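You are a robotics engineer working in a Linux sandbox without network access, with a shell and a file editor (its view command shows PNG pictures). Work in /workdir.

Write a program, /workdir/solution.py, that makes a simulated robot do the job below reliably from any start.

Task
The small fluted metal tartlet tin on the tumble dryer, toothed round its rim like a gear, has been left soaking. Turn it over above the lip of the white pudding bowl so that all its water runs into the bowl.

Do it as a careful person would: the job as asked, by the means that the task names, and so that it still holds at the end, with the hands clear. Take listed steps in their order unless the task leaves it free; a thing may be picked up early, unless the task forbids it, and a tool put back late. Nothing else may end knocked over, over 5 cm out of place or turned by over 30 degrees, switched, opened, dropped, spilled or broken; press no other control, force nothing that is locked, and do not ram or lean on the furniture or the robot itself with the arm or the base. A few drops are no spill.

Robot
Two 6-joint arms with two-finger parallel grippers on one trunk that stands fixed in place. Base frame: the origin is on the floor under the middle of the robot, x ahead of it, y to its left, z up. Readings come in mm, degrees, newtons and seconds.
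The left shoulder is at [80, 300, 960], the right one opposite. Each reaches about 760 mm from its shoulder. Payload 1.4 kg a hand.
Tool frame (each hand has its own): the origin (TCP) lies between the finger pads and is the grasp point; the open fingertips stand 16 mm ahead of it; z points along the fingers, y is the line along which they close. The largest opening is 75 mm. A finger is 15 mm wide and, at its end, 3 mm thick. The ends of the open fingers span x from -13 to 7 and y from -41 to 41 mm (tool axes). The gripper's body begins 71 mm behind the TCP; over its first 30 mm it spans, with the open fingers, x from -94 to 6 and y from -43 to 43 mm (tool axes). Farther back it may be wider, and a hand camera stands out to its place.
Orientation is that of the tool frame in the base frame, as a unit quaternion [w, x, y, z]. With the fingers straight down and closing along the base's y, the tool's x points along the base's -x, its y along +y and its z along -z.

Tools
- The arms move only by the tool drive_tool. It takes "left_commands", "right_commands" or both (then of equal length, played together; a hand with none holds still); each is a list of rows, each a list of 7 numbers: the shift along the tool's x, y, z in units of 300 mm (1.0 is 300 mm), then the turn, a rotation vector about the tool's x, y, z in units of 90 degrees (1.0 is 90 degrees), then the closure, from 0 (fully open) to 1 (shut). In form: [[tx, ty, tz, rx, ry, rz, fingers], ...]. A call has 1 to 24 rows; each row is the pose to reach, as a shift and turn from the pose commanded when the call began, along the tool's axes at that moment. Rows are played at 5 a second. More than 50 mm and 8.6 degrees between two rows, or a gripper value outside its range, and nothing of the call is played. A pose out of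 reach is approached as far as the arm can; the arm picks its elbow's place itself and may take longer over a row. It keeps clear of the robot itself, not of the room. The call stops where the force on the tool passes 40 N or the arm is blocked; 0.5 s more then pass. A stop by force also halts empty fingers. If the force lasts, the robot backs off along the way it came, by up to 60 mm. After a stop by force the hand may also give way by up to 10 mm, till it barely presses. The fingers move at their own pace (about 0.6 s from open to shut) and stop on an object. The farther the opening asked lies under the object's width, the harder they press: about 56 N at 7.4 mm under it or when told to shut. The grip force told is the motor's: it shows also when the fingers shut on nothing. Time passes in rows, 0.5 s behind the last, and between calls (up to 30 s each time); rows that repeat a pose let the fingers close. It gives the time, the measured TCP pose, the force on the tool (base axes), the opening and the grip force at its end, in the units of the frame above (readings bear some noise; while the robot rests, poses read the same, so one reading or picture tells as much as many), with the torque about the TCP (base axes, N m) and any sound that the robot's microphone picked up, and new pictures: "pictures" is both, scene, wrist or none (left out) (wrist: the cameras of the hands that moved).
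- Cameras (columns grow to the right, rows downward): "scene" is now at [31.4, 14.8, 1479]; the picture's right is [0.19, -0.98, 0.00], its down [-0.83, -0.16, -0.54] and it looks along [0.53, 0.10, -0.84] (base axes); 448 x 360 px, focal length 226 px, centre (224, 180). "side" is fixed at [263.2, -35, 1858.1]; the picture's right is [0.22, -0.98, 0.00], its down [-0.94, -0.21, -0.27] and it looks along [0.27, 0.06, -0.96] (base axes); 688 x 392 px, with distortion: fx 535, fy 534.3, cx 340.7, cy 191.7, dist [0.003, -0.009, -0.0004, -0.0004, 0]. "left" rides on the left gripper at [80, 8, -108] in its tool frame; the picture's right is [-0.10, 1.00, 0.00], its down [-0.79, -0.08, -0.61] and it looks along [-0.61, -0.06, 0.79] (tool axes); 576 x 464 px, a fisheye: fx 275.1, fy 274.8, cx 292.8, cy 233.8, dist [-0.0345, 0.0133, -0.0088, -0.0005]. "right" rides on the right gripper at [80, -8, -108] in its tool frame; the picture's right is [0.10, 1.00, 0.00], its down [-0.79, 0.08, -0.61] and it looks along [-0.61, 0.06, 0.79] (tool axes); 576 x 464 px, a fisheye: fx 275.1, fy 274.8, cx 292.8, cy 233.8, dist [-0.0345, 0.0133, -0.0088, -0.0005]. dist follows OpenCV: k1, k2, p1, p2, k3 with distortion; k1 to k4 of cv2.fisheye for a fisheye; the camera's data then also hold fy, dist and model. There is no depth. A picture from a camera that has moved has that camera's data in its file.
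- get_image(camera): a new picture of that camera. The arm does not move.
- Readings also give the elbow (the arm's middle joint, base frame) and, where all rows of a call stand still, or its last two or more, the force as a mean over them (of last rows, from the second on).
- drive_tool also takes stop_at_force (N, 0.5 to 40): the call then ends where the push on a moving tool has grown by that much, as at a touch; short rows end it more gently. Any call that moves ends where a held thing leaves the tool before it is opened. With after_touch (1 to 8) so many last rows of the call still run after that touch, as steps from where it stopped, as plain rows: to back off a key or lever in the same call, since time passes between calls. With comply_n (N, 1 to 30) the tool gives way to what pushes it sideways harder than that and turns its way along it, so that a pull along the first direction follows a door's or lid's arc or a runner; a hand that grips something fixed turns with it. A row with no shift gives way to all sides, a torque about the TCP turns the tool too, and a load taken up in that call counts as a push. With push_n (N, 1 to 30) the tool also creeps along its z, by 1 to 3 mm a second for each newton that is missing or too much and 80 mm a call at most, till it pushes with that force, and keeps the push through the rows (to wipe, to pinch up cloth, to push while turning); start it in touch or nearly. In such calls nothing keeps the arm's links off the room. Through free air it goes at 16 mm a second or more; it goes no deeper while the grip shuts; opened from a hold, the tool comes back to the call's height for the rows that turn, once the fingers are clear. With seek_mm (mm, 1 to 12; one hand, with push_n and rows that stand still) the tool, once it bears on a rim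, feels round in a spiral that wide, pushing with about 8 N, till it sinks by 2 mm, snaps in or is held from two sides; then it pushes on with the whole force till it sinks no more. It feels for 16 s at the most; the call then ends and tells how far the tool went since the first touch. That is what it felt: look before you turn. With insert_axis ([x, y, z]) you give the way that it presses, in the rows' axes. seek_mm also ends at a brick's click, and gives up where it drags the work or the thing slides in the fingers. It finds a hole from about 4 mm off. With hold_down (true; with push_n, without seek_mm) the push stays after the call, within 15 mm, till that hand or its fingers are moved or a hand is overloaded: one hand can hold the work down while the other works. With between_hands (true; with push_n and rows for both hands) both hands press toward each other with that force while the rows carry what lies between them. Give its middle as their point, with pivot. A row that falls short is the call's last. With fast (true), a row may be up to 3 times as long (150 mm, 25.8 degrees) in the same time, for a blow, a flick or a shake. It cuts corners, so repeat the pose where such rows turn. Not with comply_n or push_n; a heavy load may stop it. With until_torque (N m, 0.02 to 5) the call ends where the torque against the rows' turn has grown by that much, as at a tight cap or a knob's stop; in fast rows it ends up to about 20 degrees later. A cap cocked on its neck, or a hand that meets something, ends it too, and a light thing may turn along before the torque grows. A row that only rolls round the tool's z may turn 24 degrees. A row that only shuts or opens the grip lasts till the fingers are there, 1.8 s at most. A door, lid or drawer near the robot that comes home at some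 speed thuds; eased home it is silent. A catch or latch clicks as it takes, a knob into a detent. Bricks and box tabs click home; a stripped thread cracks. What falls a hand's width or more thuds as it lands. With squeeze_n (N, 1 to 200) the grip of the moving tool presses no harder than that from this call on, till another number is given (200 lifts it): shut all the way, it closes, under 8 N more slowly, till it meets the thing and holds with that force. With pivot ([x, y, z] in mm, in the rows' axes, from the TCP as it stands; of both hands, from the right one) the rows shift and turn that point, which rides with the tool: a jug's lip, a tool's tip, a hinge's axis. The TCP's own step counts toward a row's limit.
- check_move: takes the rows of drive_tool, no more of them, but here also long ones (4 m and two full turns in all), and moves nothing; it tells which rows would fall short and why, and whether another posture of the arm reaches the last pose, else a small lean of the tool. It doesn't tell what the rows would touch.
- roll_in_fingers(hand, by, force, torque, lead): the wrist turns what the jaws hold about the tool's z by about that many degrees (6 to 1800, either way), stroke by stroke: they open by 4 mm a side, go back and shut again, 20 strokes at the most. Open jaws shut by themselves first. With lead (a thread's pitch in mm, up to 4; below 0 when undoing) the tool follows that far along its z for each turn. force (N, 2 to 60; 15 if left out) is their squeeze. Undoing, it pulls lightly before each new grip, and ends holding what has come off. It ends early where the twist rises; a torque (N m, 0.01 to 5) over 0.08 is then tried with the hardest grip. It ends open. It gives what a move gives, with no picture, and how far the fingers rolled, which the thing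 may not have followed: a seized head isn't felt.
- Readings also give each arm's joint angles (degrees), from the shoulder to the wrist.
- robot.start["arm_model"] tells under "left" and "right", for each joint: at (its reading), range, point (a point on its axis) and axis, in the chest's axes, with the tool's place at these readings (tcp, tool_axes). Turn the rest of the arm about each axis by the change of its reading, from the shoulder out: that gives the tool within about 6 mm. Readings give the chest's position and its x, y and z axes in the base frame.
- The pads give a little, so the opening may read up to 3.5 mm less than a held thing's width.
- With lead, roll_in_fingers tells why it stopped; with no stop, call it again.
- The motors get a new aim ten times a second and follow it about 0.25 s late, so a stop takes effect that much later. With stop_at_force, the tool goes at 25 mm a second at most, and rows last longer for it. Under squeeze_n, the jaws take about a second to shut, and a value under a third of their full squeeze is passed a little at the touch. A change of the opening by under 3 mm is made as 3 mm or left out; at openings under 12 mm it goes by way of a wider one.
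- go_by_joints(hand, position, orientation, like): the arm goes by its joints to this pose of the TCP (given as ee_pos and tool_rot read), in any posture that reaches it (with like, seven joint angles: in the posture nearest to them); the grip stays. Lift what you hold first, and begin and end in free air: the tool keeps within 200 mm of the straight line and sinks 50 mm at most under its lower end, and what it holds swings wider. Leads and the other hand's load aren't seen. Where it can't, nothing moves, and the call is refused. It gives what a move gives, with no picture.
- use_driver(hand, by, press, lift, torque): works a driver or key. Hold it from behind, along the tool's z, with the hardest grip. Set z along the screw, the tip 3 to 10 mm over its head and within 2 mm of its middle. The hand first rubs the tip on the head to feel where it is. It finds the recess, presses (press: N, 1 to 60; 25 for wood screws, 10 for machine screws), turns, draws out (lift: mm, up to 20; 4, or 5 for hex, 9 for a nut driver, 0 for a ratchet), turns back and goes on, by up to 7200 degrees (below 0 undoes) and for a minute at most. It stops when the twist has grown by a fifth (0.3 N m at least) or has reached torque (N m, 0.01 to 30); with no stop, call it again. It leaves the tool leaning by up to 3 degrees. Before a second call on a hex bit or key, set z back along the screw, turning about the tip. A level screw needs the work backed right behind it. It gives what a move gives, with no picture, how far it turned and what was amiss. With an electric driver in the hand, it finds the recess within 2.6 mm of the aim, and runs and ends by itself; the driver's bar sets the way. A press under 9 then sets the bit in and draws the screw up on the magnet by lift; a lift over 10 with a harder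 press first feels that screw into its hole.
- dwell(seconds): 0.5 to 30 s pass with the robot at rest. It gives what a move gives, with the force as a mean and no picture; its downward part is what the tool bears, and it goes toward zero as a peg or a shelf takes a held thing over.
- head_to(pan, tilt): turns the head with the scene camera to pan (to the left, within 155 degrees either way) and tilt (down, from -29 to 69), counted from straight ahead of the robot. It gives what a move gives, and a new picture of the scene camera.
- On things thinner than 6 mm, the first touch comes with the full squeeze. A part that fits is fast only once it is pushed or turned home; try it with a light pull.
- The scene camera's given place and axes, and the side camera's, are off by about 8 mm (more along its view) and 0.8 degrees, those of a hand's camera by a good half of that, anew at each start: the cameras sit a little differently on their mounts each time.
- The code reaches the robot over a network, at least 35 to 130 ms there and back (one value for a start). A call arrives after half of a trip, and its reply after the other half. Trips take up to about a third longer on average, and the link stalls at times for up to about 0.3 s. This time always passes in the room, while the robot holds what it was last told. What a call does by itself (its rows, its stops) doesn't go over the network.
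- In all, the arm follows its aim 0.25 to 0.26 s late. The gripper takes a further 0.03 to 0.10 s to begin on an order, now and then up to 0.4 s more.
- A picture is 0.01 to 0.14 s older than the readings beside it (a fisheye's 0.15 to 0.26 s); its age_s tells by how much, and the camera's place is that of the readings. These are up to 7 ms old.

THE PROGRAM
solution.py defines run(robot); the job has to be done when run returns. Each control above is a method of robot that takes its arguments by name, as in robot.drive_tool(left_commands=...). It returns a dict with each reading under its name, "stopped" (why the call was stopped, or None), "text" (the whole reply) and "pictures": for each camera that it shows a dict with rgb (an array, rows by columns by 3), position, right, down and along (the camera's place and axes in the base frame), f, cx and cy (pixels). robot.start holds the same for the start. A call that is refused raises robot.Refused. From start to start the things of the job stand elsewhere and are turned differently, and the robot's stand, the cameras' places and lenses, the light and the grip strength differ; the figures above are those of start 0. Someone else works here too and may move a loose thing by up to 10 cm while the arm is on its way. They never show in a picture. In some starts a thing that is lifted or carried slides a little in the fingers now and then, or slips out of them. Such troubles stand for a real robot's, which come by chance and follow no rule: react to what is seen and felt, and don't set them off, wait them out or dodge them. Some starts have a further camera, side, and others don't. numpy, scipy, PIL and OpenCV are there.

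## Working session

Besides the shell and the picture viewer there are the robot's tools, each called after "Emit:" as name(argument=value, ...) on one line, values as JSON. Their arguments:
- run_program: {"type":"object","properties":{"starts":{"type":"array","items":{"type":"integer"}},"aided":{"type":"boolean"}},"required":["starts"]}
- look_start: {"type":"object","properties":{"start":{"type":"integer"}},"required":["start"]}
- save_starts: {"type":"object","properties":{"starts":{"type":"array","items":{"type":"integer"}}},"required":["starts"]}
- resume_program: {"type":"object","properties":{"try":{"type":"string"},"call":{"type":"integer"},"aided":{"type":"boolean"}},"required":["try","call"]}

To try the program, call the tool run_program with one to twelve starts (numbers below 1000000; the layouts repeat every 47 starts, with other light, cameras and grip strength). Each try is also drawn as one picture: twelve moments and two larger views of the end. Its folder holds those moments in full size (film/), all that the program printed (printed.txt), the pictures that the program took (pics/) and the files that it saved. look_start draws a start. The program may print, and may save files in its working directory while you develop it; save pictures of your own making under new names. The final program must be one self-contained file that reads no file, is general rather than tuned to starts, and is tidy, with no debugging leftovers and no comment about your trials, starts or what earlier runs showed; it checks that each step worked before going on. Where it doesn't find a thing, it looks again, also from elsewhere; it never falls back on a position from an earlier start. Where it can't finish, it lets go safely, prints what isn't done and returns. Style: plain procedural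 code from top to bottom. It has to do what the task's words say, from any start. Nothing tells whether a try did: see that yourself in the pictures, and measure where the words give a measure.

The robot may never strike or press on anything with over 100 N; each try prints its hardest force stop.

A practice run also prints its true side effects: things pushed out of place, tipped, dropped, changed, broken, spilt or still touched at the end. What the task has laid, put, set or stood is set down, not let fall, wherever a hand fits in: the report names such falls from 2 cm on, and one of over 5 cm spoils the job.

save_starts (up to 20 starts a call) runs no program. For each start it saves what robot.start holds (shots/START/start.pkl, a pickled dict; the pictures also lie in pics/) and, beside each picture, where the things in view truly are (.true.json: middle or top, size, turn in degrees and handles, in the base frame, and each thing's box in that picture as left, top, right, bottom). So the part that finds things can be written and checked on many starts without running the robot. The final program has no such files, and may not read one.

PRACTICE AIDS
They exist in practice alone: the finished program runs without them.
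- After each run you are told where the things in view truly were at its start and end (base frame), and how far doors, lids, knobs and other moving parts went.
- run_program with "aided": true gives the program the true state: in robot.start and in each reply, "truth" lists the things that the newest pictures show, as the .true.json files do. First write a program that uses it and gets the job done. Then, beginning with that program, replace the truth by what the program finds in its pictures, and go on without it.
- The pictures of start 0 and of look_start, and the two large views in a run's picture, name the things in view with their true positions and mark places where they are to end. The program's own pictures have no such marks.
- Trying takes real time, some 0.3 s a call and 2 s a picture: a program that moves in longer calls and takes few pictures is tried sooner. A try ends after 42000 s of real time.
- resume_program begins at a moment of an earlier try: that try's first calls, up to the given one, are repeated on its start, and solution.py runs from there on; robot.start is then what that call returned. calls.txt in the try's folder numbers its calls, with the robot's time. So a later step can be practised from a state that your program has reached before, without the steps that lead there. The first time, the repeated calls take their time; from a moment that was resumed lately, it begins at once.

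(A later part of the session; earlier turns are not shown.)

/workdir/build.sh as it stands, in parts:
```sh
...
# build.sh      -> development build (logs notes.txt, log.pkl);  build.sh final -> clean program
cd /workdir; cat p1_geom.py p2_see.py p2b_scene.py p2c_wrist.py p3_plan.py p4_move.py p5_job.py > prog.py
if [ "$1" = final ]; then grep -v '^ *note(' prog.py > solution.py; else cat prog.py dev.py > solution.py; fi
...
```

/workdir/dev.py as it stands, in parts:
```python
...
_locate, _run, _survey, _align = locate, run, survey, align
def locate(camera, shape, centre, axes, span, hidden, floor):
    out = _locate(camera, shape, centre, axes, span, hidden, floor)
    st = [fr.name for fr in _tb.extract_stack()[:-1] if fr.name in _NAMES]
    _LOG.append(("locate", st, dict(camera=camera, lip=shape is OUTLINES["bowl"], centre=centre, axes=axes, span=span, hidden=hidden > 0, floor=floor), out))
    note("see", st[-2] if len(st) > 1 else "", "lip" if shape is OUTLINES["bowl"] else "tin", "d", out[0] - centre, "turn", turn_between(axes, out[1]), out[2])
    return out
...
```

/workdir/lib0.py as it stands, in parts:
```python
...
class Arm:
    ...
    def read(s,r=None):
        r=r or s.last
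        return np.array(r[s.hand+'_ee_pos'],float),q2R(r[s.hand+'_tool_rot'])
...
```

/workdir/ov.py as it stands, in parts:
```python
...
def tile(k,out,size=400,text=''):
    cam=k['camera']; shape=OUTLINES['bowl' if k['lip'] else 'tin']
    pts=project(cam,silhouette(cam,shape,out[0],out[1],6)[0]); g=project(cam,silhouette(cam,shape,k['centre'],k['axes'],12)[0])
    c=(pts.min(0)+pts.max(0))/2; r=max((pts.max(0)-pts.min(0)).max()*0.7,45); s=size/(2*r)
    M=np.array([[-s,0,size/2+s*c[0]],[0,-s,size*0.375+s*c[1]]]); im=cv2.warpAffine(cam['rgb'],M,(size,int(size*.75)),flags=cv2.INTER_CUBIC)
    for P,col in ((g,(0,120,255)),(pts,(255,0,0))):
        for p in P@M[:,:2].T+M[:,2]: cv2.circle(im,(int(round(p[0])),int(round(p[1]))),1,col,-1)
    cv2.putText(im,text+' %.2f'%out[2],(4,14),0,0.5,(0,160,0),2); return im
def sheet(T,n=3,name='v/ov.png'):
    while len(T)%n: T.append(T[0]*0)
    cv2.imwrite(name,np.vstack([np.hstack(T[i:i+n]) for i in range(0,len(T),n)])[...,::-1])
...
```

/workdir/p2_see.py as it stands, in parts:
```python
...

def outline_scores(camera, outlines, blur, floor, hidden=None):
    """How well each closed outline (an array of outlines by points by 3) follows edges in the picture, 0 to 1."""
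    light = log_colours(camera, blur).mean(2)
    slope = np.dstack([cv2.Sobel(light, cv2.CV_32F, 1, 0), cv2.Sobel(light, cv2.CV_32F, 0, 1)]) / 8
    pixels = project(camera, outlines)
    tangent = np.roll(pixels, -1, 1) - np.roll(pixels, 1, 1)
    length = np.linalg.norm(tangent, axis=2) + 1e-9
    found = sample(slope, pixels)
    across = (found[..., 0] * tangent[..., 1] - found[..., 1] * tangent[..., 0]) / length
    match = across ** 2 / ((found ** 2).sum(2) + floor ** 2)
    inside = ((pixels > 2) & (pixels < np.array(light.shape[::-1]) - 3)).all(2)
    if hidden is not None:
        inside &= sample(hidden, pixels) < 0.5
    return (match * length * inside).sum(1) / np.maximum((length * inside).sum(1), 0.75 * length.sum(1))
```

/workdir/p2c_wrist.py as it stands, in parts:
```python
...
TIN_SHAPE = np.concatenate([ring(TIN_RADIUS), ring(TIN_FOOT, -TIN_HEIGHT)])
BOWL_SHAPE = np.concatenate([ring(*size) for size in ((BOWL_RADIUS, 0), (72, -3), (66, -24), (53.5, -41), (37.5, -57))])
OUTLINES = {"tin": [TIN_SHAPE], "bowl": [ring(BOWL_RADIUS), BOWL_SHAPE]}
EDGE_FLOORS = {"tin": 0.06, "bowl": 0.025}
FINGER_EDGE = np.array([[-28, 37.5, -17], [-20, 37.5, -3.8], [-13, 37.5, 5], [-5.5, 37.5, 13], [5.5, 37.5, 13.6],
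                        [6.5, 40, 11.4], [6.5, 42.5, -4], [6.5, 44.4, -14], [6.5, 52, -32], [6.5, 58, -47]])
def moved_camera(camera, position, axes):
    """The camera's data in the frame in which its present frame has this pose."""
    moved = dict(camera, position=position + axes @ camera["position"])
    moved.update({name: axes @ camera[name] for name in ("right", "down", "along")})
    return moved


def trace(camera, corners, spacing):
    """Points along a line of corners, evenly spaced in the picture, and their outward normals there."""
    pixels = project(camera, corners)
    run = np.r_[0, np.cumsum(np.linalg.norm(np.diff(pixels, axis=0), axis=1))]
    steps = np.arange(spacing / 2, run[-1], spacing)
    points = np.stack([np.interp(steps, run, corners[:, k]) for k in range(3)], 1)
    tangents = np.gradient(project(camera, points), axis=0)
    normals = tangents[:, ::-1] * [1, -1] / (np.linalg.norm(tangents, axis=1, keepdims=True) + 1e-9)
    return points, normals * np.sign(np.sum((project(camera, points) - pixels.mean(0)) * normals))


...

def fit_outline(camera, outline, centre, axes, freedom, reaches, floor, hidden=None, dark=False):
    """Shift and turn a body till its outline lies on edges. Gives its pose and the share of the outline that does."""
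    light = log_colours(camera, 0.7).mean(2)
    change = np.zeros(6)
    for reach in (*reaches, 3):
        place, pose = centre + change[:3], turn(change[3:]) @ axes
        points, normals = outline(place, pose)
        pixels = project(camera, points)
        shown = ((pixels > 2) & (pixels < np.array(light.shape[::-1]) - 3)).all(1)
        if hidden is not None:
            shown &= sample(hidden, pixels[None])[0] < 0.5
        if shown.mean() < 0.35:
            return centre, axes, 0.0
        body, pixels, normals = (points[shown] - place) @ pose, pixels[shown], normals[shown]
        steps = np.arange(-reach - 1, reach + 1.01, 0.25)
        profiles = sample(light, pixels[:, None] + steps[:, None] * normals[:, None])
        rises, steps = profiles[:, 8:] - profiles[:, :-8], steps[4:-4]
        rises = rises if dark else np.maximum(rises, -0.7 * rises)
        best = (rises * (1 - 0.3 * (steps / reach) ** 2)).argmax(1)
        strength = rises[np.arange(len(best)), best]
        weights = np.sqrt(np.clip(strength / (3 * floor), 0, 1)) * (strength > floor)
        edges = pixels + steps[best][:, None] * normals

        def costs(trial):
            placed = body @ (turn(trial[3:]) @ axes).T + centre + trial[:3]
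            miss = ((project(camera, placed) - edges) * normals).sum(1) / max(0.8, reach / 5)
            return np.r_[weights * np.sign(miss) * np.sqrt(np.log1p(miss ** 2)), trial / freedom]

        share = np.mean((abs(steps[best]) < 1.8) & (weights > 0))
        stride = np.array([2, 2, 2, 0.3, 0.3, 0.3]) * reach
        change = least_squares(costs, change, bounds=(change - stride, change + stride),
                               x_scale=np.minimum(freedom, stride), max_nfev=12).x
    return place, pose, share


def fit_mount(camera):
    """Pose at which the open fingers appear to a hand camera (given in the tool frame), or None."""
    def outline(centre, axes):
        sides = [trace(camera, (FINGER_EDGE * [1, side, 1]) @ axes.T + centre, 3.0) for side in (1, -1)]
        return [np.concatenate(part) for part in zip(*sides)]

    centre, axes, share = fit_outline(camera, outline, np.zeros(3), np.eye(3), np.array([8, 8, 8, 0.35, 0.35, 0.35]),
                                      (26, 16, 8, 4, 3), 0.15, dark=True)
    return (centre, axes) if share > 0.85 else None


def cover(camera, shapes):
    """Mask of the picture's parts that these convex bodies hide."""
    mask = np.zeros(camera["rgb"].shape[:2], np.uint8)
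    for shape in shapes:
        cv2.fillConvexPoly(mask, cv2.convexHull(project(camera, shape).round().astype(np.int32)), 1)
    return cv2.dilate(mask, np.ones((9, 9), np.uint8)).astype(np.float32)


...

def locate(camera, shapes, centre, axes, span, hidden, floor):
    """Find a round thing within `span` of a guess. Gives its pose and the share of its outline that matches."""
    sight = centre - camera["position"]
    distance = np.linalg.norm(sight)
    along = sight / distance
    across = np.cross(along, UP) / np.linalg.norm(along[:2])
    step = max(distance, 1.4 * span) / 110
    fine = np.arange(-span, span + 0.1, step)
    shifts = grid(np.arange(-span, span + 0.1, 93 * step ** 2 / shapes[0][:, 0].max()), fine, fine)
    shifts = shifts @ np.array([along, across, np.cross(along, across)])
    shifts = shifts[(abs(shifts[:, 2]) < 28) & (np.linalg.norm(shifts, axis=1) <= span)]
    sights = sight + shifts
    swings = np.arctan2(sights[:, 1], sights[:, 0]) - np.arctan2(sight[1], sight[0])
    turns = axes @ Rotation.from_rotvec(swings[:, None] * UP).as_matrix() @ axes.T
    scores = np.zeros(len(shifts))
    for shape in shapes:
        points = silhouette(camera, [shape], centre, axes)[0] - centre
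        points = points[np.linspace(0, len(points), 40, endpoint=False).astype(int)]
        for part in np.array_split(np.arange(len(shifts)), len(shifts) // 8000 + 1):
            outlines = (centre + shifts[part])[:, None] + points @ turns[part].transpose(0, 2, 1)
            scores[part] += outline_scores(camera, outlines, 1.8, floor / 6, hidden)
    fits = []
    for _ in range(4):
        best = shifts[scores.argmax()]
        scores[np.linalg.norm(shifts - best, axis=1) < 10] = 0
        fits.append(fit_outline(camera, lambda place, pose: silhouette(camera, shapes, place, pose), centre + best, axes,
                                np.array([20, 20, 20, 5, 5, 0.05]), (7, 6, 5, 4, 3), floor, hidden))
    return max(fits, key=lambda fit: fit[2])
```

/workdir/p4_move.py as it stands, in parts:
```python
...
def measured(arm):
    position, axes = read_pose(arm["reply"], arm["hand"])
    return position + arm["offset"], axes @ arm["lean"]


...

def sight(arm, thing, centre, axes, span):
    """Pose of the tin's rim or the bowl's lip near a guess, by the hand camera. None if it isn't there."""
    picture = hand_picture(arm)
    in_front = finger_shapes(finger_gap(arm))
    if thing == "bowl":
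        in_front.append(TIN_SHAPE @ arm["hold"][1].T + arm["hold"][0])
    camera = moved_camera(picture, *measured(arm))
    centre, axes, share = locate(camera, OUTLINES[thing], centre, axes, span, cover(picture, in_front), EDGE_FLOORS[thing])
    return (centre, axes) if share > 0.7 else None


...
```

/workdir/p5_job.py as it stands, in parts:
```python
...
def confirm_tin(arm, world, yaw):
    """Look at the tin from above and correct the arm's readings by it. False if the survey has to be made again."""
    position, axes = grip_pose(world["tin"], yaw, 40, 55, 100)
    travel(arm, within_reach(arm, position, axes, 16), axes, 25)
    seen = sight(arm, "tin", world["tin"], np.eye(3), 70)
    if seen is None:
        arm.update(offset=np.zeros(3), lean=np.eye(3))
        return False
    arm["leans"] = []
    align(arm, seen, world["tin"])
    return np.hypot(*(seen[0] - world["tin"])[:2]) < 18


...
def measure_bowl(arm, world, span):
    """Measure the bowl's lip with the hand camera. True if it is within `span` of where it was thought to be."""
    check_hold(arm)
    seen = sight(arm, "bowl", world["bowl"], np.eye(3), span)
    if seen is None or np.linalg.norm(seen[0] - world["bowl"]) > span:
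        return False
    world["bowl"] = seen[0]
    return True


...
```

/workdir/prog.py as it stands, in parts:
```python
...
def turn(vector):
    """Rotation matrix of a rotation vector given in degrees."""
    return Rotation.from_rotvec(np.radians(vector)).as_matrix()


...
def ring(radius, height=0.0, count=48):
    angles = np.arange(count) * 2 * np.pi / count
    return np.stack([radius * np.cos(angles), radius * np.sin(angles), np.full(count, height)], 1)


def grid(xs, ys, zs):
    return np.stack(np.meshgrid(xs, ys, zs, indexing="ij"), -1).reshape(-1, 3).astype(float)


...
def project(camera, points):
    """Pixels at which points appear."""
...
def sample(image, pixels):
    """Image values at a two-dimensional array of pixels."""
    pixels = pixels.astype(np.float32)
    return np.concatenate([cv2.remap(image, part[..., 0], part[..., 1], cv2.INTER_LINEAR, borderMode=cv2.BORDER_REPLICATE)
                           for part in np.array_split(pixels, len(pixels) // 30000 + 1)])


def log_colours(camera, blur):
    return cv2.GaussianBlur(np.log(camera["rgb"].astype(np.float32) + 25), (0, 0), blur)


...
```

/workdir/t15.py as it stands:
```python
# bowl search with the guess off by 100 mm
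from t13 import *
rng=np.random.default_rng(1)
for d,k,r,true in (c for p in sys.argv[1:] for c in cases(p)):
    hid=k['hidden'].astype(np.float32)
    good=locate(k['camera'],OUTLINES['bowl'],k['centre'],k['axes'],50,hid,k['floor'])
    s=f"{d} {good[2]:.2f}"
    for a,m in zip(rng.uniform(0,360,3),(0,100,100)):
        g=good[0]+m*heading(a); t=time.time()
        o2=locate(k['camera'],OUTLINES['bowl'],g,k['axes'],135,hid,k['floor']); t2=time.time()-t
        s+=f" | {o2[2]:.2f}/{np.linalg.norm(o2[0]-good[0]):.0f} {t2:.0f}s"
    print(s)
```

```bash
cd /workdir; python - <<'EOF'
def sub(f, a, b, n=1):
    s = open(f).read(); assert a in s, (f, a); open(f, "w").write(s.replace(a, b) if n == 0 else s.replace(a, b, n))
sub("p2_see.py", '''def outline_scores(camera, outlines, blur, floor, hidden=None):
    """How well each closed outline (an array of outlines by points by 3) follows edges in the picture, 0 to 1."""''',
'''def outline_scores(camera, outlines, blur, floor, hidden=None, pale=1.0):
    """How well each closed outline (an array of outlines by points by 3) follows edges in the picture, 0 to 1.

    Edges that are paler inside the outline than outside count `pale` times.
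    """''')
sub("p2_see.py", '''    match = across ** 2 / ((found ** 2).sum(2) + floor ** 2)''', '''    match = np.where(across > 0, 1, pale) * across ** 2 / ((found ** 2).sum(2) + floor ** 2)''')
sub("p2c_wrist.py", '''OUTLINES = {"tin": [TIN_SHAPE], "bowl": [ring(BOWL_RADIUS), BOWL_SHAPE]}
EDGE_FLOORS = {"tin": 0.06, "bowl": 0.025}
''', '''# How things look: the shapes whose outlines show, the faintest edge that counts, the worth of an edge that is paler inside.
TIN_LOOK = ([TIN_SHAPE], 0.06, 0.4)
BOWL_LOOK = ([ring(BOWL_RADIUS), BOWL_SHAPE], 0.025, 0.9)
''')
sub("p2c_wrist.py", "freedom, reaches, floor, hidden=None, dark=False):", "freedom, reaches, floor, pale, hidden=None):")
sub("p2c_wrist.py", '''        rises = rises if dark else np.maximum(rises, -0.7 * rises)
        best = (rises * (1 - 0.3 * (steps / reach) ** 2)).argmax(1)
        strength = rises[np.arange(len(best)), best]
        weights = np.sqrt(np.clip(strength / (3 * floor), 0, 1)) * (strength > floor)
''', '''        strengths = np.maximum(rises, -0.8 * pale * rises)
        best = (strengths * (1 - 0.3 * (steps / reach) ** 2)).argmax(1)
        strength, rise = strengths[np.arange(len(best)), best], rises[np.arange(len(best)), best]
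        weights = np.sqrt(np.clip(strength / (3 * floor), 0, 1)) * (strength > floor)
''')
sub("p2c_wrist.py", "share = np.mean((abs(steps[best]) < 1.8) & (weights > 0))", "share = np.mean((abs(steps[best]) < 1.8) * (weights > 0) * np.where(rise > 0, 1, pale))")
sub("p2c_wrist.py", "(26, 16, 8, 4, 3), 0.15, dark=True)", "(26, 16, 8, 4, 3), 0.15, 0)")
sub("p2c_wrist.py", '''def locate(camera, shapes, centre, axes, span, hidden, floor):
    """Find a round thing within `span` of a guess. Gives its pose and the share of its outline that matches."""
''', '''def locate(camera, look, centre, axes, span, hidden):
    """Find a round thing within `span` of a guess. Gives its pose and the share of its outline that matches."""
    shapes, floor, pale = look
''')
sub("p2c_wrist.py", "abs(shifts[:, 2]) < 28", "abs(shifts[:, 2]) < 38")
sub("p2c_wrist.py", "floor / 6, hidden)", "floor / 6, hidden, pale)")
sub("p2c_wrist.py", "(7, 6, 5, 4, 3), floor, hidden))", "(7, 6, 5, 4, 3), floor, pale, hidden))")
sub("p4_move.py", "def sight(arm, thing, centre, axes, span):", "def sight(arm, look, centre, axes, span):")
sub("p4_move.py", '''    if thing == "bowl":''', '''    if look is BOWL_LOOK:''')
sub("p4_move.py", '''    camera = moved_camera(picture, *measured(arm))
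    centre, axes, share = locate(camera, OUTLINES[thing], centre, axes, span, cover(picture, in_front), EDGE_FLOORS[thing])''',
'''    centre, axes, share = locate(moved_camera(picture, *measured(arm)), look, centre, axes, span, cover(picture, in_front))''')
sub("p5_job.py", 'sight(arm, "tin"', 'sight(arm, TIN_LOOK', 0)
sub("p5_job.py", 'sight(arm, "bowl"', 'sight(arm, BOWL_LOOK', 0)
sub("dev.py", '''def locate(camera, shape, centre, axes, span, hidden, floor):
    out = _locate(camera, shape, centre, axes, span, hidden, floor)''', '''def locate(camera, shape, centre, axes, span, hidden):
    out = _locate(camera, shape, centre, axes, span, hidden)''')
sub("dev.py", 'shape is OUTLINES["bowl"]', 'shape is BOWL_LOOK', 0)
sub("dev.py", ', floor=floor)', ')')
sub("ov.py", "OUTLINES['bowl' if k['lip'] else 'tin']", "(BOWL_LOOK if k['lip'] else TIN_LOOK)[0]")
EOF
cat > t16.py <<'EOF'
# refit all logged tin looks; list those that differ from the logged fit or have a low share
from ov import *
from multiprocessing import Pool
np.set_printoptions(precision=0,suppress=True)
D=pickle.load(open('tins.pkl','rb'))
def one(i):
    d,st,k,r,t=D[i]; h=np.unpackbits(k['hidden']).reshape(464,576).astype(np.float32)
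    return locate(k['camera'],TIN_LOOK,k['centre'],k['axes'],k['span'],h)
if __name__=='__main__':
    cv2.setNumThreads(1)
    with Pool(2) as p: O=p.map(one,range(len(D)))
    pickle.dump(O,open('tins_new.pkl','wb'))
    T=[]
    for i,((d,st,k,r,t),o) in enumerate(zip(D,O)):
        if np.linalg.norm(o[0]-r[0])>4 or o[2]<0.68: print(i,d,st,'old',r[0]-k['centre'],'%.2f'%r[2],'new',o[0]-k['centre'],'%.2f'%o[2]); T.append(tile(k,o,260,str(i)))
    print(np.percentile([o[2] for o in O],[0,5,25,50,75])*100)
    sheet(T[:30],5)
EOF
time python t16.py
```

```text
5 009_start2 update_hold old [-7.  4.  6.] 0.88 new [-2. -0.  6.] 0.93
9 009_start2 pick_up old [-6. -6.  2.] 0.85 new [ 15.  13. -11.] 0.78
10 009_start2 pick_up old [-1.  1.  1.] 0.85 new [ 4.  6. -3.] 0.86
119 015_start2 check_hold old [ 0.  0. -1.] 0.96 new [-5.  0. -1.] 0.88
138 016_start104 confirm_tin old [0. 0. 0.] 0.73 new [-0.  0.  0.] 0.64
143 016_start104 confirm_tin old [ -1. -16.  -6.] 0.86 new [ -4. -19.  -4.] 0.78
175 016_start108 confirm_tin old [ 5.  9. -2.] 0.79 new [ 5.  9. -2.] 0.66
223 016_start114 confirm_tin old [ 19.  24. -27.] 0.93 new [ 0. -3.  2.] 0.76
224 016_start114 confirm_tin old [ -0.   1. -10.] 0.81 new [-18. -30.  19.] 0.74
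225 016_start114 approach old [-16. -34.  24.] 0.81 new [-13. -29.  22.] 0.80
226 016_start114 confirm_tin old [-1. -4.  3.] 0.77 new [-18. -31.  29.] 0.80
227 016_start114 approach old [  1. -13.  18.] 0.78 new [ -5. -17.  16.] 0.71
228 016_start114 confirm_tin old [-0. -1.  4.] 0.78 new [-17. -27.  29.] 0.81
229 016_start114 approach old [-0.  3.  7.] 0.76 new [-1. -8.  4.] 0.77
230 016_start114 approach old [-21. -38.  15.] 0.90 new [-2.  7. 13.] 0.54
232 016_start114 confirm_tin old [ 15.  26. -28.] 0.85 new [-2. -2.  1.] 0.77
233 016_start114 confirm_tin old [  1.   1. -10.] 0.76 new [-18. -30.  20.] 0.78
234 016_start114 approach old [-3. -9. 16.] 0.80 new [  2. -16.  14.] 0.74
236 016_start114 confirm_tin old [ 17.  28. -29.] 0.87 new [-2. -0.  0.] 0.76
237 016_start114 confirm_tin old [-1. -5. -6.] 0.80 new [-19. -32.  23.] 0.76
238 016_start114 approach old [ -4. -17.  22.] 0.80 new [  1. -11.  17.] 0.76
239 016_start114 confirm_tin old [-0. -0.  2.] 0.81 new [-17. -27.  29.] 0.80
240 016_start114 approach old [-12. -22.  20.] 0.85 new [ 2. -7. 14.] 0.83
[54. 73. 83. 91. 99.]
real	0m29.304s
user	0m54.518s
sys	0m1.741s
```

View /workdir/v/ov.png

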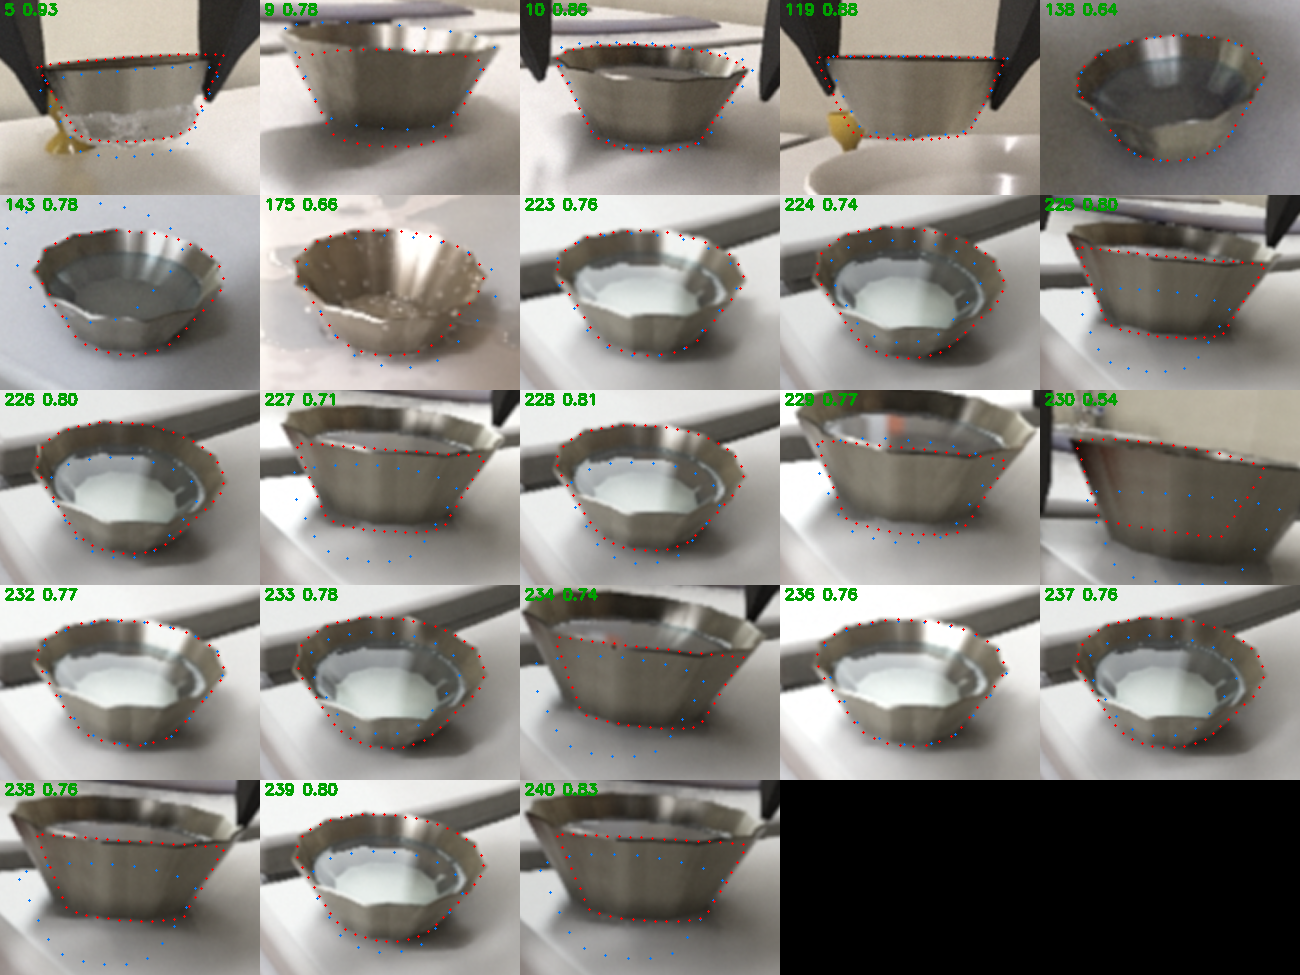

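```bash
cd /workdir; python - <<'EOF'
s = open("p2c_wrist.py").read()
def sub(a, b):
    global s
    assert a in s, a; s = s.replace(a, b, 1)
sub('''# How things look: the shapes whose outlines show, the faintest edge that counts, the worth of an edge that is paler inside.
TIN_LOOK = ([TIN_SHAPE], 0.06, 0.4)
BOWL_LOOK = ([ring(BOWL_RADIUS), BOWL_SHAPE], 0.025, 0.9)
''', '''# How things look: their shape, the faintest edge that counts, the worth of an outline that is paler than what lies behind.
TIN_LOOK = (TIN_SHAPE, 0.06, 0.4)
BOWL_LOOK = (BOWL_SHAPE, 0.025, 0.9)
''')
i, j = s.index("def trace("), s.index("def fit_mount")
s = s[:i] + '''def trace(camera, corners, pale):
    """Points along a line of corners, evenly spaced in the picture, their outward normals there, and `pale` for each."""
    pixels = project(camera, corners)
    run = np.r_[0, np.cumsum(np.linalg.norm(np.diff(pixels, axis=0), axis=1))]
    steps = np.linspace(0, run[-1], 2 * int(np.clip(run[-1] / 3, 8, 400)) + 1)[1::2]
    points = np.stack([np.interp(steps, run, corners[:, k]) for k in range(3)], 1)
    tangents = np.gradient(project(camera, points), axis=0)
    normals = tangents[:, ::-1] * [1, -1] / (np.linalg.norm(tangents, axis=1, keepdims=True) + 1e-9)
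    return points, normals * np.sign(np.sum((project(camera, points) - pixels.mean(0)) * normals)), np.full(len(points), pale)


def vessel_lines(camera, look, centre, axes):
    """The traced silhouette of the tin or the bowl at a pose and, if it is seen from above, the near side of its rim."""
    shape, _, pale = look
    points = shape @ axes.T + centre
    hull = cv2.convexHull(project(camera, points).astype(np.float32), returnPoints=False).ravel()
    lines = [trace(camera, points[np.r_[hull, hull[0]]], pale)]
    x, y, z = axes.T @ (camera["position"] - centre)
    if z > 0.04 * np.hypot(x, y):
        near = turn([0, 0, np.degrees(np.arctan2(y, x)) - 60]) @ shape[:17].T
        lines.append(trace(camera, (axes @ near).T + centre, 1.0))
    return lines


def fit_outline(camera, lines_at, centre, axes, freedom, reaches, floor, hidden=None):
    """Shift and turn a body till its lines lie on edges. Gives its pose and the share of the lines that does."""
    light = log_colours(camera, 0.7).mean(2)
    change = np.zeros(6)
    for reach in (*reaches, 3):
        place, pose = centre + change[:3], turn(change[3:]) @ axes
        points, normals, pale = (np.concatenate(part) for part in zip(*lines_at(place, pose)))
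        pixels = project(camera, points)
        shown = ((pixels > 2) & (pixels < np.array(light.shape[::-1]) - 3)).all(1)
        if hidden is not None:
            shown &= sample(hidden, pixels[None])[0] < 0.5
        if shown.mean() < 0.35:
            return centre, axes, 0.0
        body, pixels, normals, pale = (points[shown] - place) @ pose, pixels[shown], normals[shown], pale[shown]
        steps = np.arange(-reach - 1, reach + 1.01, 0.25)
        profiles = sample(light, pixels[:, None] + steps[:, None] * normals[:, None])
        rises, steps = profiles[:, 8:] - profiles[:, :-8], steps[4:-4]
        strengths = np.maximum(rises, -0.8 * pale[:, None] * rises)
        best = (strengths * (1 - 0.3 * (steps / reach) ** 2)).argmax(1)
        strength, rise = strengths[np.arange(len(best)), best], rises[np.arange(len(best)), best]
        weights = np.sqrt(np.clip(strength / (3 * floor), 0, 1)) * (strength > floor)
        edges = pixels + steps[best][:, None] * normals

        def costs(trial):
            placed = body @ (turn(trial[3:]) @ axes).T + centre + trial[:3]
            miss = ((project(camera, placed) - edges) * normals).sum(1) / max(0.8, reach / 5)
            return np.r_[weights * np.sign(miss) * np.sqrt(np.log1p(miss ** 2)), trial / freedom]

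        share = np.mean((abs(steps[best]) < 1.8) * (weights > 0) * np.where(rise > 0, 1, pale))
        stride = np.array([2, 2, 2, 0.3, 0.3, 0.3]) * reach
        change = least_squares(costs, change, bounds=(change - stride, change + stride),
                               x_scale=np.minimum(freedom, stride), max_nfev=12).x
    return place, pose, share


''' + s[j:]
i, j = s.index("    def outline(centre, axes):"), s.index("    return (centre, axes) if share > 0.85")
s = s[:i] + '''    def lines_at(centre, axes):
        return [trace(camera, (FINGER_EDGE * [1, side, 1]) @ axes.T + centre, 0.0) for side in (1, -1)]

    freedom = np.array([8, 8, 8, 0.35, 0.35, 0.35])
    centre, axes, share = fit_outline(camera, lines_at, np.zeros(3), np.eye(3), freedom, (26, 16, 8, 4, 3), 0.15)
''' + s[j:]
i = s.index("def locate(")
s = s[:i] + '''def locate(camera, look, centre, axes, span, hidden):
    """Find the tin or the bowl within `span` of a guess. Gives its pose and the share of its lines that matches."""
    shape, floor, pale = look
    sight = centre - camera["position"]
    along = sight / np.linalg.norm(sight)
    across = np.cross(along, UP) / np.linalg.norm(along[:2])
    step = max(np.linalg.norm(sight), 1.4 * span) / 110
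    fine = np.arange(-span, span + 0.1, step)
    shifts = grid(np.arange(-span, span + 0.1, 93 * step ** 2 / shape[0, 0]), fine, fine)
    shifts = shifts @ np.array([along, across, np.cross(along, across)])
    shifts = shifts[(abs(shifts[:, 2]) < 38) & (np.linalg.norm(shifts, axis=1) <= span)]
    sights = sight + shifts
    swings = np.arctan2(sights[:, 1], sights[:, 0]) - np.arctan2(sight[1], sight[0])
    turns = axes @ Rotation.from_rotvec(swings[:, None] * UP).as_matrix() @ axes.T
    lines = vessel_lines(camera, look, centre, axes)
    silhouette = lines[0][0][np.linspace(0, len(lines[0][0]), 40, endpoint=False).astype(int)] - centre
    scores = np.zeros(len(shifts))
    for points, worth, weight in ((silhouette, pale, 1), (shape[:48:2] @ axes.T, 1, 0.5))[:len(lines)]:
        for part in np.array_split(np.arange(len(shifts)), len(shifts) // 8000 + 1):
            outlines = (centre + shifts[part])[:, None] + points @ turns[part].transpose(0, 2, 1)
            scores[part] += weight * outline_scores(camera, outlines, 1.8, floor / 6, hidden, worth)
    starts = [np.zeros(3)]
    for _ in range(5):
        starts.append(shifts[scores.argmax()])
        scores[np.linalg.norm(shifts - starts[-1], axis=1) < 10] = 0
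    fits = [fit_outline(camera, lambda place, pose: vessel_lines(camera, look, place, pose), centre + start, axes,
                        np.array([20, 20, 20, 5, 5, 0.05]), (7, 6, 5, 4, 3), floor, hidden) for start in starts]
    return max(fits, key=lambda fit: fit[2] - 0.08 * np.linalg.norm(fit[0] - centre) / span)
'''
open("p2c_wrist.py", "w").write(s)
s = open("ov.py").read()
sub("(BOWL_LOOK if k['lip'] else TIN_LOOK)[0]", "BOWL_LOOK if k['lip'] else TIN_LOOK")
sub("pts=project(cam,silhouette(cam,shape,out[0],out[1],6)[0]); g=project(cam,silhouette(cam,shape,k['centre'],k['axes'],12)[0])",
    "pts=project(cam,np.concatenate([l[0][::2] for l in vessel_lines(cam,shape,out[0],out[1])])); g=project(cam,vessel_lines(cam,shape,k['centre'],k['axes'])[0][0][::4])")
open("ov.py", "w").write(s)
EOF
sed -i "s/k\['axes'\],k\['span'\],h)/k['axes'],70 if k['span']>50 else 28 if 'hold' in st else 50,h)/" t16.py; time python t16.py
```

```text
5 009_start2 update_hold old [-7.  4.  6.] 0.88 new [-2. -0.  6.] 0.94
10 009_start2 pick_up old [-1.  1.  1.] 0.85 new [ 3.  5. -2.] 0.89
11 009_start2 update_hold old [ 4.  3. -0.] 0.92 new [ 7.  5. -2.] 0.91
113 015_start2 approach old [-3. -1.  3.] 0.78 new [-6. -4.  5.] 0.75
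117 015_start2 check_hold old [ 4.  1. -3.] 0.87 new [-1. -0.  0.] 0.84
184 016_start109 approach old [-0. -1. -1.] 0.99 new [-5.  1.  1.] 0.95
195 016_start110 approach old [-1.  3. -1.] 0.99 new [-6.  5.  0.] 0.96
223 016_start114 confirm_tin old [ 19.  24. -27.] 0.93 new [-0. -3.  3.] 0.77
224 016_start114 confirm_tin old [ -0.   1. -10.] 0.81 new [-18. -29.  19.] 0.78
225 016_start114 approach old [-16. -34.  24.] 0.81 new [-13. -29.  22.] 0.80
226 016_start114 confirm_tin old [-1. -4.  3.] 0.77 new [-18. -30.  29.] 0.83
227 016_start114 approach old [  1. -13.  18.] 0.78 new [-18. -34.  28.] 0.84
228 016_start114 confirm_tin old [-0. -1.  4.] 0.78 new [-17. -27.  30.] 0.80
229 016_start114 approach old [-0.  3.  7.] 0.76 new [15. 20. 38.] 0.70
232 016_start114 confirm_tin old [ 15.  26. -28.] 0.85 new [-2. -2.  1.] 0.79
233 016_start114 confirm_tin old [  1.   1. -10.] 0.76 new [-18. -31.  20.] 0.81
234 016_start114 approach old [-3. -9. 16.] 0.80 new [  6. -20.  40.] 0.75
236 016_start114 confirm_tin old [ 17.  28. -29.] 0.87 new [-3. -1.  1.] 0.80
237 016_start114 confirm_tin old [-1. -5. -6.] 0.80 new [-19. -32.  23.] 0.73
238 016_start114 approach old [ -4. -17.  22.] 0.80 new [-18. -34.  30.] 0.92
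239 016_start114 confirm_tin old [-0. -0.  2.] 0.81 new [-18. -27.  30.] 0.81
240 016_start114 approach old [-12. -22.  20.] 0.85 new [-19. -32.  27.] 0.90
245 016_start115 check_hold old [ 2.  1. -0.] 0.96 new [ 7. -1. -1.] 0.92
[70. 77. 84. 92. 97.]
real	1m4.368s
user	1m56.438s
sys	0m4.745s
```

View /workdir/v/ov.png

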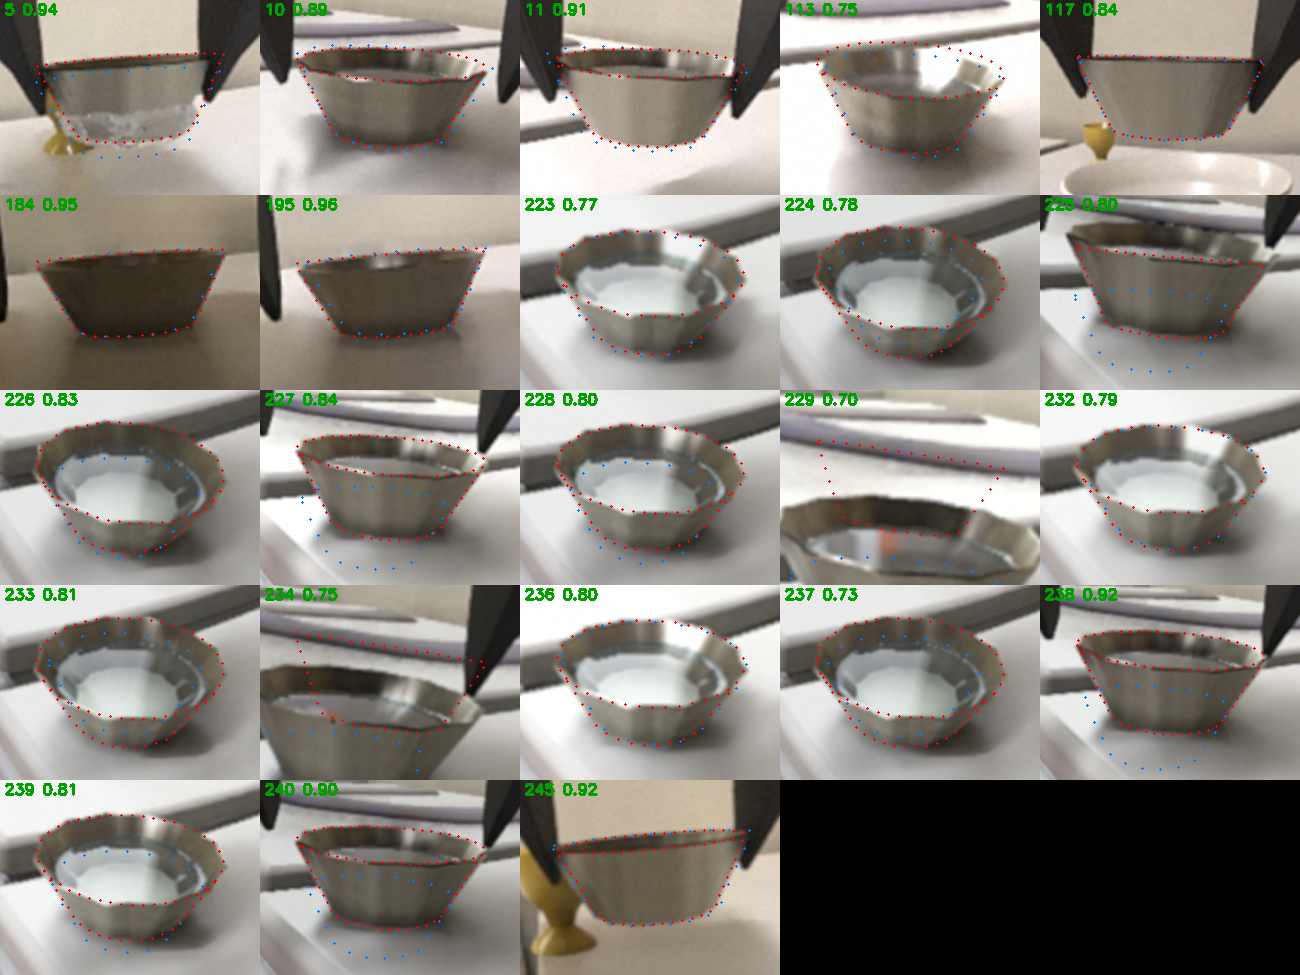

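```bash
cd /workdir; sed -i 's/if z > 0.04 \* np.hypot(x, y):/if z > 0.09 * np.hypot(x, y):/' p2c_wrist.py; python t16.py | grep -v start114; sed -i "s/OUTLINES\['bowl'\]/BOWL_LOOK/g; s/,k\['floor'\])/)/g" t13.py t15.py; timeout 400 python t13.py 016 | cut -c1-100
```

```text
5 009_start2 update_hold old [-7.  4.  6.] 0.88 new [-1. -1.  5.] 0.94
10 009_start2 pick_up old [-1.  1.  1.] 0.85 new [ 3.  5. -2.] 0.89
11 009_start2 update_hold old [ 4.  3. -0.] 0.92 new [ 7.  5. -2.] 0.91
113 015_start2 approach old [-3. -1.  3.] 0.78 new [-6. -4.  5.] 0.75
117 015_start2 check_hold old [ 4.  1. -3.] 0.87 new [-12.  -9.  -1.] 0.81
150 016_start105 approach old [-0. -0. -1.] 0.93 new [ 7.  8. -6.] 0.87
177 016_start108 approach old [-1.  0.  0.] 0.90 new [ 3.  4. -2.] 0.84
[71. 77. 84. 91. 98.]
016_start104 old [6. 2. 0.] 0.83 new [6. 2. 0.] 0.80 [-0. -0.] 0.4s
016_start104 old [ 2.  2. -1.] 0.76 new [ 3.  2. -1.] 0.69 [-1. -2.] 0.8s
016_start105 old [ 5. -2. -1.] 0.83 new [ 5. -2. -2.] 0.82 [-1.  0.] 0.4s
016_start105 old [ 2. -1. -1.] 0.90 new [ 2. -1. -1.] 0.86 [-1.  0.] 1.0s
016_start107 old [ 8. -3.  1.] 0.87 new [ 7. -2.  3.] 0.80 [-2. -1.] 0.5s
016_start107 old [ 8. -3. -3.] 0.83 new [ 7. -3. -2.] 0.72 [-1. -2.] 0.7s
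016_start108 old [ 2.  1. -1.] 0.86 new [ 2.  2. -1.] 0.81 [-1.  0.] 0.4s
016_start108 old [ 2. -1.  0.] 0.96 new [ 2. -1.  1.] 0.91 [-1.  0.] 0.9s
016_start109 old [6. 5. 1.] 0.81 new [6. 5. 1.] 0.74 [-0. -1.] 0.4s
016_start109 old [ 5.  4. -3.] 0.85 new [ 6.  4. -4.] 0.76 [-2.  3.] 0.8s
016_start110 old [-0. -5.  2.] 0.84 new [-0. -5.  2.] 0.81 [-1. -0.] 0.4s
016_start110 old [ 0. -3.  1.] 0.93 new [ 0. -2.  1.] 0.89 [-1.  0.] 0.8s
016_start111 old [-2. -8. -0.] 0.85 new [-2. -7.  0.] 0.76 [-1.  0.] 0.4s
016_start111 old [ 1. -3. -0.] 0.89 new [ 0. -2.  0.] 0.87 [-0.  0.] 0.9s
016_start112 old [ 2. -4.  1.] 0.80 new [ 1. -4.  1.] 0.75 [-1. -1.] 0.4s
016_start112 old [ 1. -2. -0.] 0.88 new [ 1. -2. -0.] 0.85 [-1. -0.] 0.8s
016_start113 old [3. 1. 2.] 0.88 new [2. 1. 2.] 0.79 [-0. -1.] 0.4s
016_start113 old [3. 1. 0.] 0.96 new [2. 1. 1.] 0.92 [-0. -1.] 0.8s
016_start115 old [ 5. -8. -2.] 0.76 new [ 5. -8. -2.] 0.75 [-2. -1.] 0.4s
016_start115 old [-1. -2. -0.] 0.73 new [-0. -2. -1.] 0.77 [-2. -0.] 0.9s
```

```bash
cd /workdir; cat > t17.py <<'EOF'
from t16 import *
O=pickle.load(open('tins_new.pkl','rb')); T=[]
for i in map(int,sys.argv[1:]):
    d,st,k,r,t=D[i]; T+= [tile(k,r,330,'%d old'%i),tile(k,O[i],330,'new')]
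sheet(T,4)
EOF
python t17.py 117 150 177 10
```

```text
(no output)
```

View /workdir/v/ov.png

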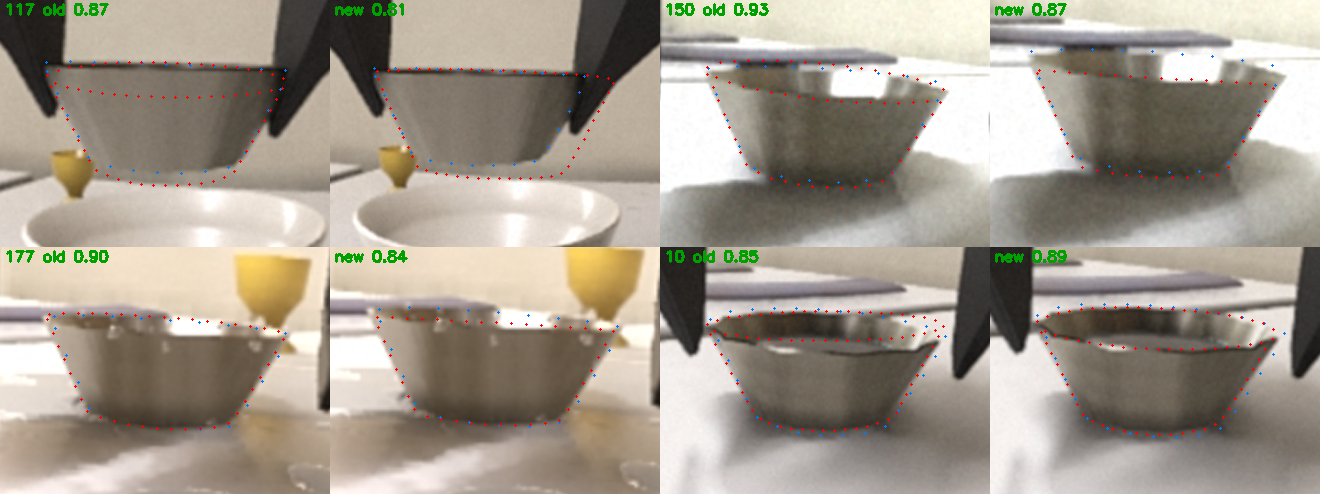

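```bash
cd /workdir; python - <<'EOF'
s = open("p2c_wrist.py").read()
def sub(a, b):
    global s
    assert a in s, a; s = s.replace(a, b, 1)
sub("Gives its pose and the share of the lines that does.", "Gives its pose and how well each point of them does, 0 to 1.")
sub("return centre, axes, 0.0", "return centre, axes, np.zeros(len(points))")
sub("share = np.mean((abs(steps[best]) < 1.8) * (weights > 0) * np.where(rise > 0, 1, pale))", "matches = (abs(steps[best]) < 1.8) * (weights > 0) * np.where(rise > 0, 1, pale)")
sub("return place, pose, share", "return place, pose, matches")
sub("centre, axes, share = fit_outline(camera, lines_at", "centre, axes, matches = fit_outline(camera, lines_at")
sub("if share > 0.85", "if matches.mean() > 0.85")
sub("BOWL_SHAPE, 0.025, 0.9", "BOWL_SHAPE, 0.025, 1.0")
i = s.index("    starts = [np.zeros(3)]")
s = s[:i] + '''    starts = [(np.zeros(3), (3, 3)), (np.zeros(3), (7, 5, 4, 3))]
    for _ in range(5):
        starts.append((shifts[scores.argmax()], (6, 5, 4, 3)))
        scores[np.linalg.norm(shifts - starts[-1][0], axis=1) < 10] = 0
    fits = [fit_outline(camera, lambda place, pose: vessel_lines(camera, look, place, pose), centre + shift, axes,
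                        np.array([20, 20, 20, 5, 5, 0.05]), reaches, floor, hidden) for shift, reaches in starts]
    place, pose, matches = max(fits, key=lambda fit: (2 * fit[2] - 1).sum() * (1 - 0.2 * np.linalg.norm(fit[0] - centre) / span))
    return place, pose, matches.mean()
'''
open("p2c_wrist.py", "w").write(s)
EOF
python t16.py | grep -v "start114 confirm"; timeout 400 python t13.py 016 015 | awk '{print $(NF-3)}' | tr '\n' ' '
```

```text
5 009_start2 update_hold old [-7.  4.  6.] 0.88 new [-2. -1.  5.] 0.94
10 009_start2 pick_up old [-1.  1.  1.] 0.85 new [ 3.  5. -2.] 0.89
11 009_start2 update_hold old [ 4.  3. -0.] 0.92 new [ 7.  5. -2.] 0.91
113 015_start2 approach old [-3. -1.  3.] 0.78 new [-6. -4.  5.] 0.75
117 015_start2 check_hold old [ 4.  1. -3.] 0.87 new [-1. -0.  0.] 0.85
151 016_start105 approach old [-2.  1.  1.] 0.91 new [-10.  -4.   2.] 0.83
177 016_start108 approach old [-1.  0.  0.] 0.90 new [ 2.  3. -2.] 0.84
198 016_start110 check_hold old [ 0. -0. -0.] 1.00 new [ 8. -4. -1.] 0.88
225 016_start114 approach old [-16. -34.  24.] 0.81 new [-12. -27.  21.] 0.73
227 016_start114 approach old [  1. -13.  18.] 0.78 new [-18. -34.  28.] 0.84
229 016_start114 approach old [-0.  3.  7.] 0.76 new [17. 22. 38.] 0.70
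234 016_start114 approach old [-3. -9. 16.] 0.80 new [-25. -48.  32.] 0.63
238 016_start114 approach old [ -4. -17.  22.] 0.80 new [-18. -34.  30.] 0.91
240 016_start114 approach old [-12. -22.  20.] 0.85 new [-19. -32.  27.] 0.90
[63. 77. 84. 91. 97.]
0.83 0.77 0.85 0.90 0.87 0.72 0.86 0.95 0.80 0.80 0.85 0.93 0.83 0.93 0.79 0.90 0.85 0.97 0.79 0.81 0.88 0.95 0.86 0.84 0.89 0.91 0.86 0.84 0.87 0.93 
```

```bash
cd /workdir; python t17.py 151 198
```

```text
(no output)
```

View /workdir/v/ov.png

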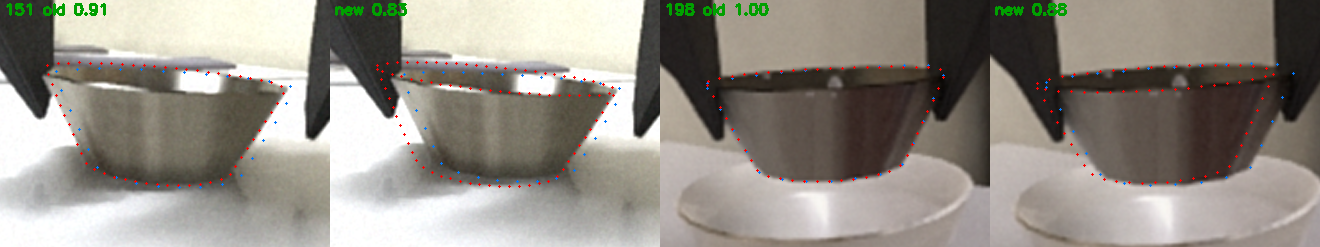

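```bash
cd /workdir; python - <<'EOF'
s = open("p2c_wrist.py").read()
def sub(a, b):
    global s
    assert a in s, a; s = s.replace(a, b, 1)
i, j = s.index("def vessel_lines"), s.index("def fit_outline")
s = s[:i] + '''def vessel_lines(camera, look, centre, axes):
    """The silhouette of the tin or the bowl at a pose, and the near side of its rim."""
    shape, _, pale = look
    points = shape @ axes.T + centre
    hull = cv2.convexHull(project(camera, points).astype(np.float32), returnPoints=False).ravel()
    x, y, _ = axes.T @ (camera["position"] - centre)
    near = shape[:17] @ (axes @ turn([0, 0, np.degrees(np.arctan2(y, x)) - 60])).T + centre
    return [trace(camera, points[np.r_[hull, hull[0]]], pale), trace(camera, near, 1.0)]


''' + s[j:]
sub('''    lines = vessel_lines(camera, look, centre, axes)
    silhouette = lines[0][0][np.linspace(0, len(lines[0][0]), 40, endpoint=False).astype(int)] - centre
''', '''    silhouette = vessel_lines(camera, look, centre, axes)[0][0] - centre
    silhouette = silhouette[np.linspace(0, len(silhouette), 40, endpoint=False).astype(int)]
''')
sub("0.5))[:len(lines)]:", "0.5)):")
open("p2c_wrist.py", "w").write(s)
EOF
python t16.py | grep -v "start114 confirm"
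```

```text
3 009_start2 pick_up old [-3.  3.  0.] 0.96 new [-7.  5.  1.] 0.92
4 009_start2 pick_up old [ 3. -3.  1.] 0.93 new [-1. -1.  2.] 0.91
5 009_start2 update_hold old [-7.  4.  6.] 0.88 new [-0. -1.  5.] 0.93
10 009_start2 pick_up old [-1.  1.  1.] 0.85 new [ 3.  5. -2.] 0.89
11 009_start2 update_hold old [ 4.  3. -0.] 0.92 new [ 7.  5. -2.] 0.91
29 009_start42 pick_up old [-1.  1. -3.] 0.95 new [ 3. -0. -4.] 0.98
113 015_start2 approach old [-3. -1.  3.] 0.78 new [-6. -4.  5.] 0.75
117 015_start2 check_hold old [ 4.  1. -3.] 0.87 new [-2. -1.  1.] 0.89
119 015_start2 check_hold old [ 0.  0. -1.] 0.96 new [-5.  0. -1.] 0.89
140 016_start104 approach old [-0.  3. -0.] 0.99 new [-5.  6.  1.] 0.96
184 016_start109 approach old [-0. -1. -1.] 0.99 new [-6.  1.  1.] 0.96
195 016_start110 approach old [-1.  3. -1.] 0.99 new [-8.  5.  1.] 0.94
225 016_start114 approach old [-16. -34.  24.] 0.81 new [-13. -29.  22.] 0.71
227 016_start114 approach old [  1. -13.  18.] 0.78 new [-18. -34.  28.] 0.84
229 016_start114 approach old [-0.  3.  7.] 0.76 new [ -5. -35.  38.] 0.76
234 016_start114 approach old [-3. -9. 16.] 0.80 new [ 14. -13.  38.] 0.82
238 016_start114 approach old [ -4. -17.  22.] 0.80 new [-18. -34.  30.] 0.91
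240 016_start114 approach old [-12. -22.  20.] 0.85 new [-19. -32.  27.] 0.90
245 016_start115 check_hold old [ 2.  1. -0.] 0.96 new [ 6. -1. -1.] 0.94
246 016_start115 check_hold old [ 3. -1.  3.] 1.00 new [-0.  2.  5.] 0.93
[71. 77. 85. 92. 97.]
```

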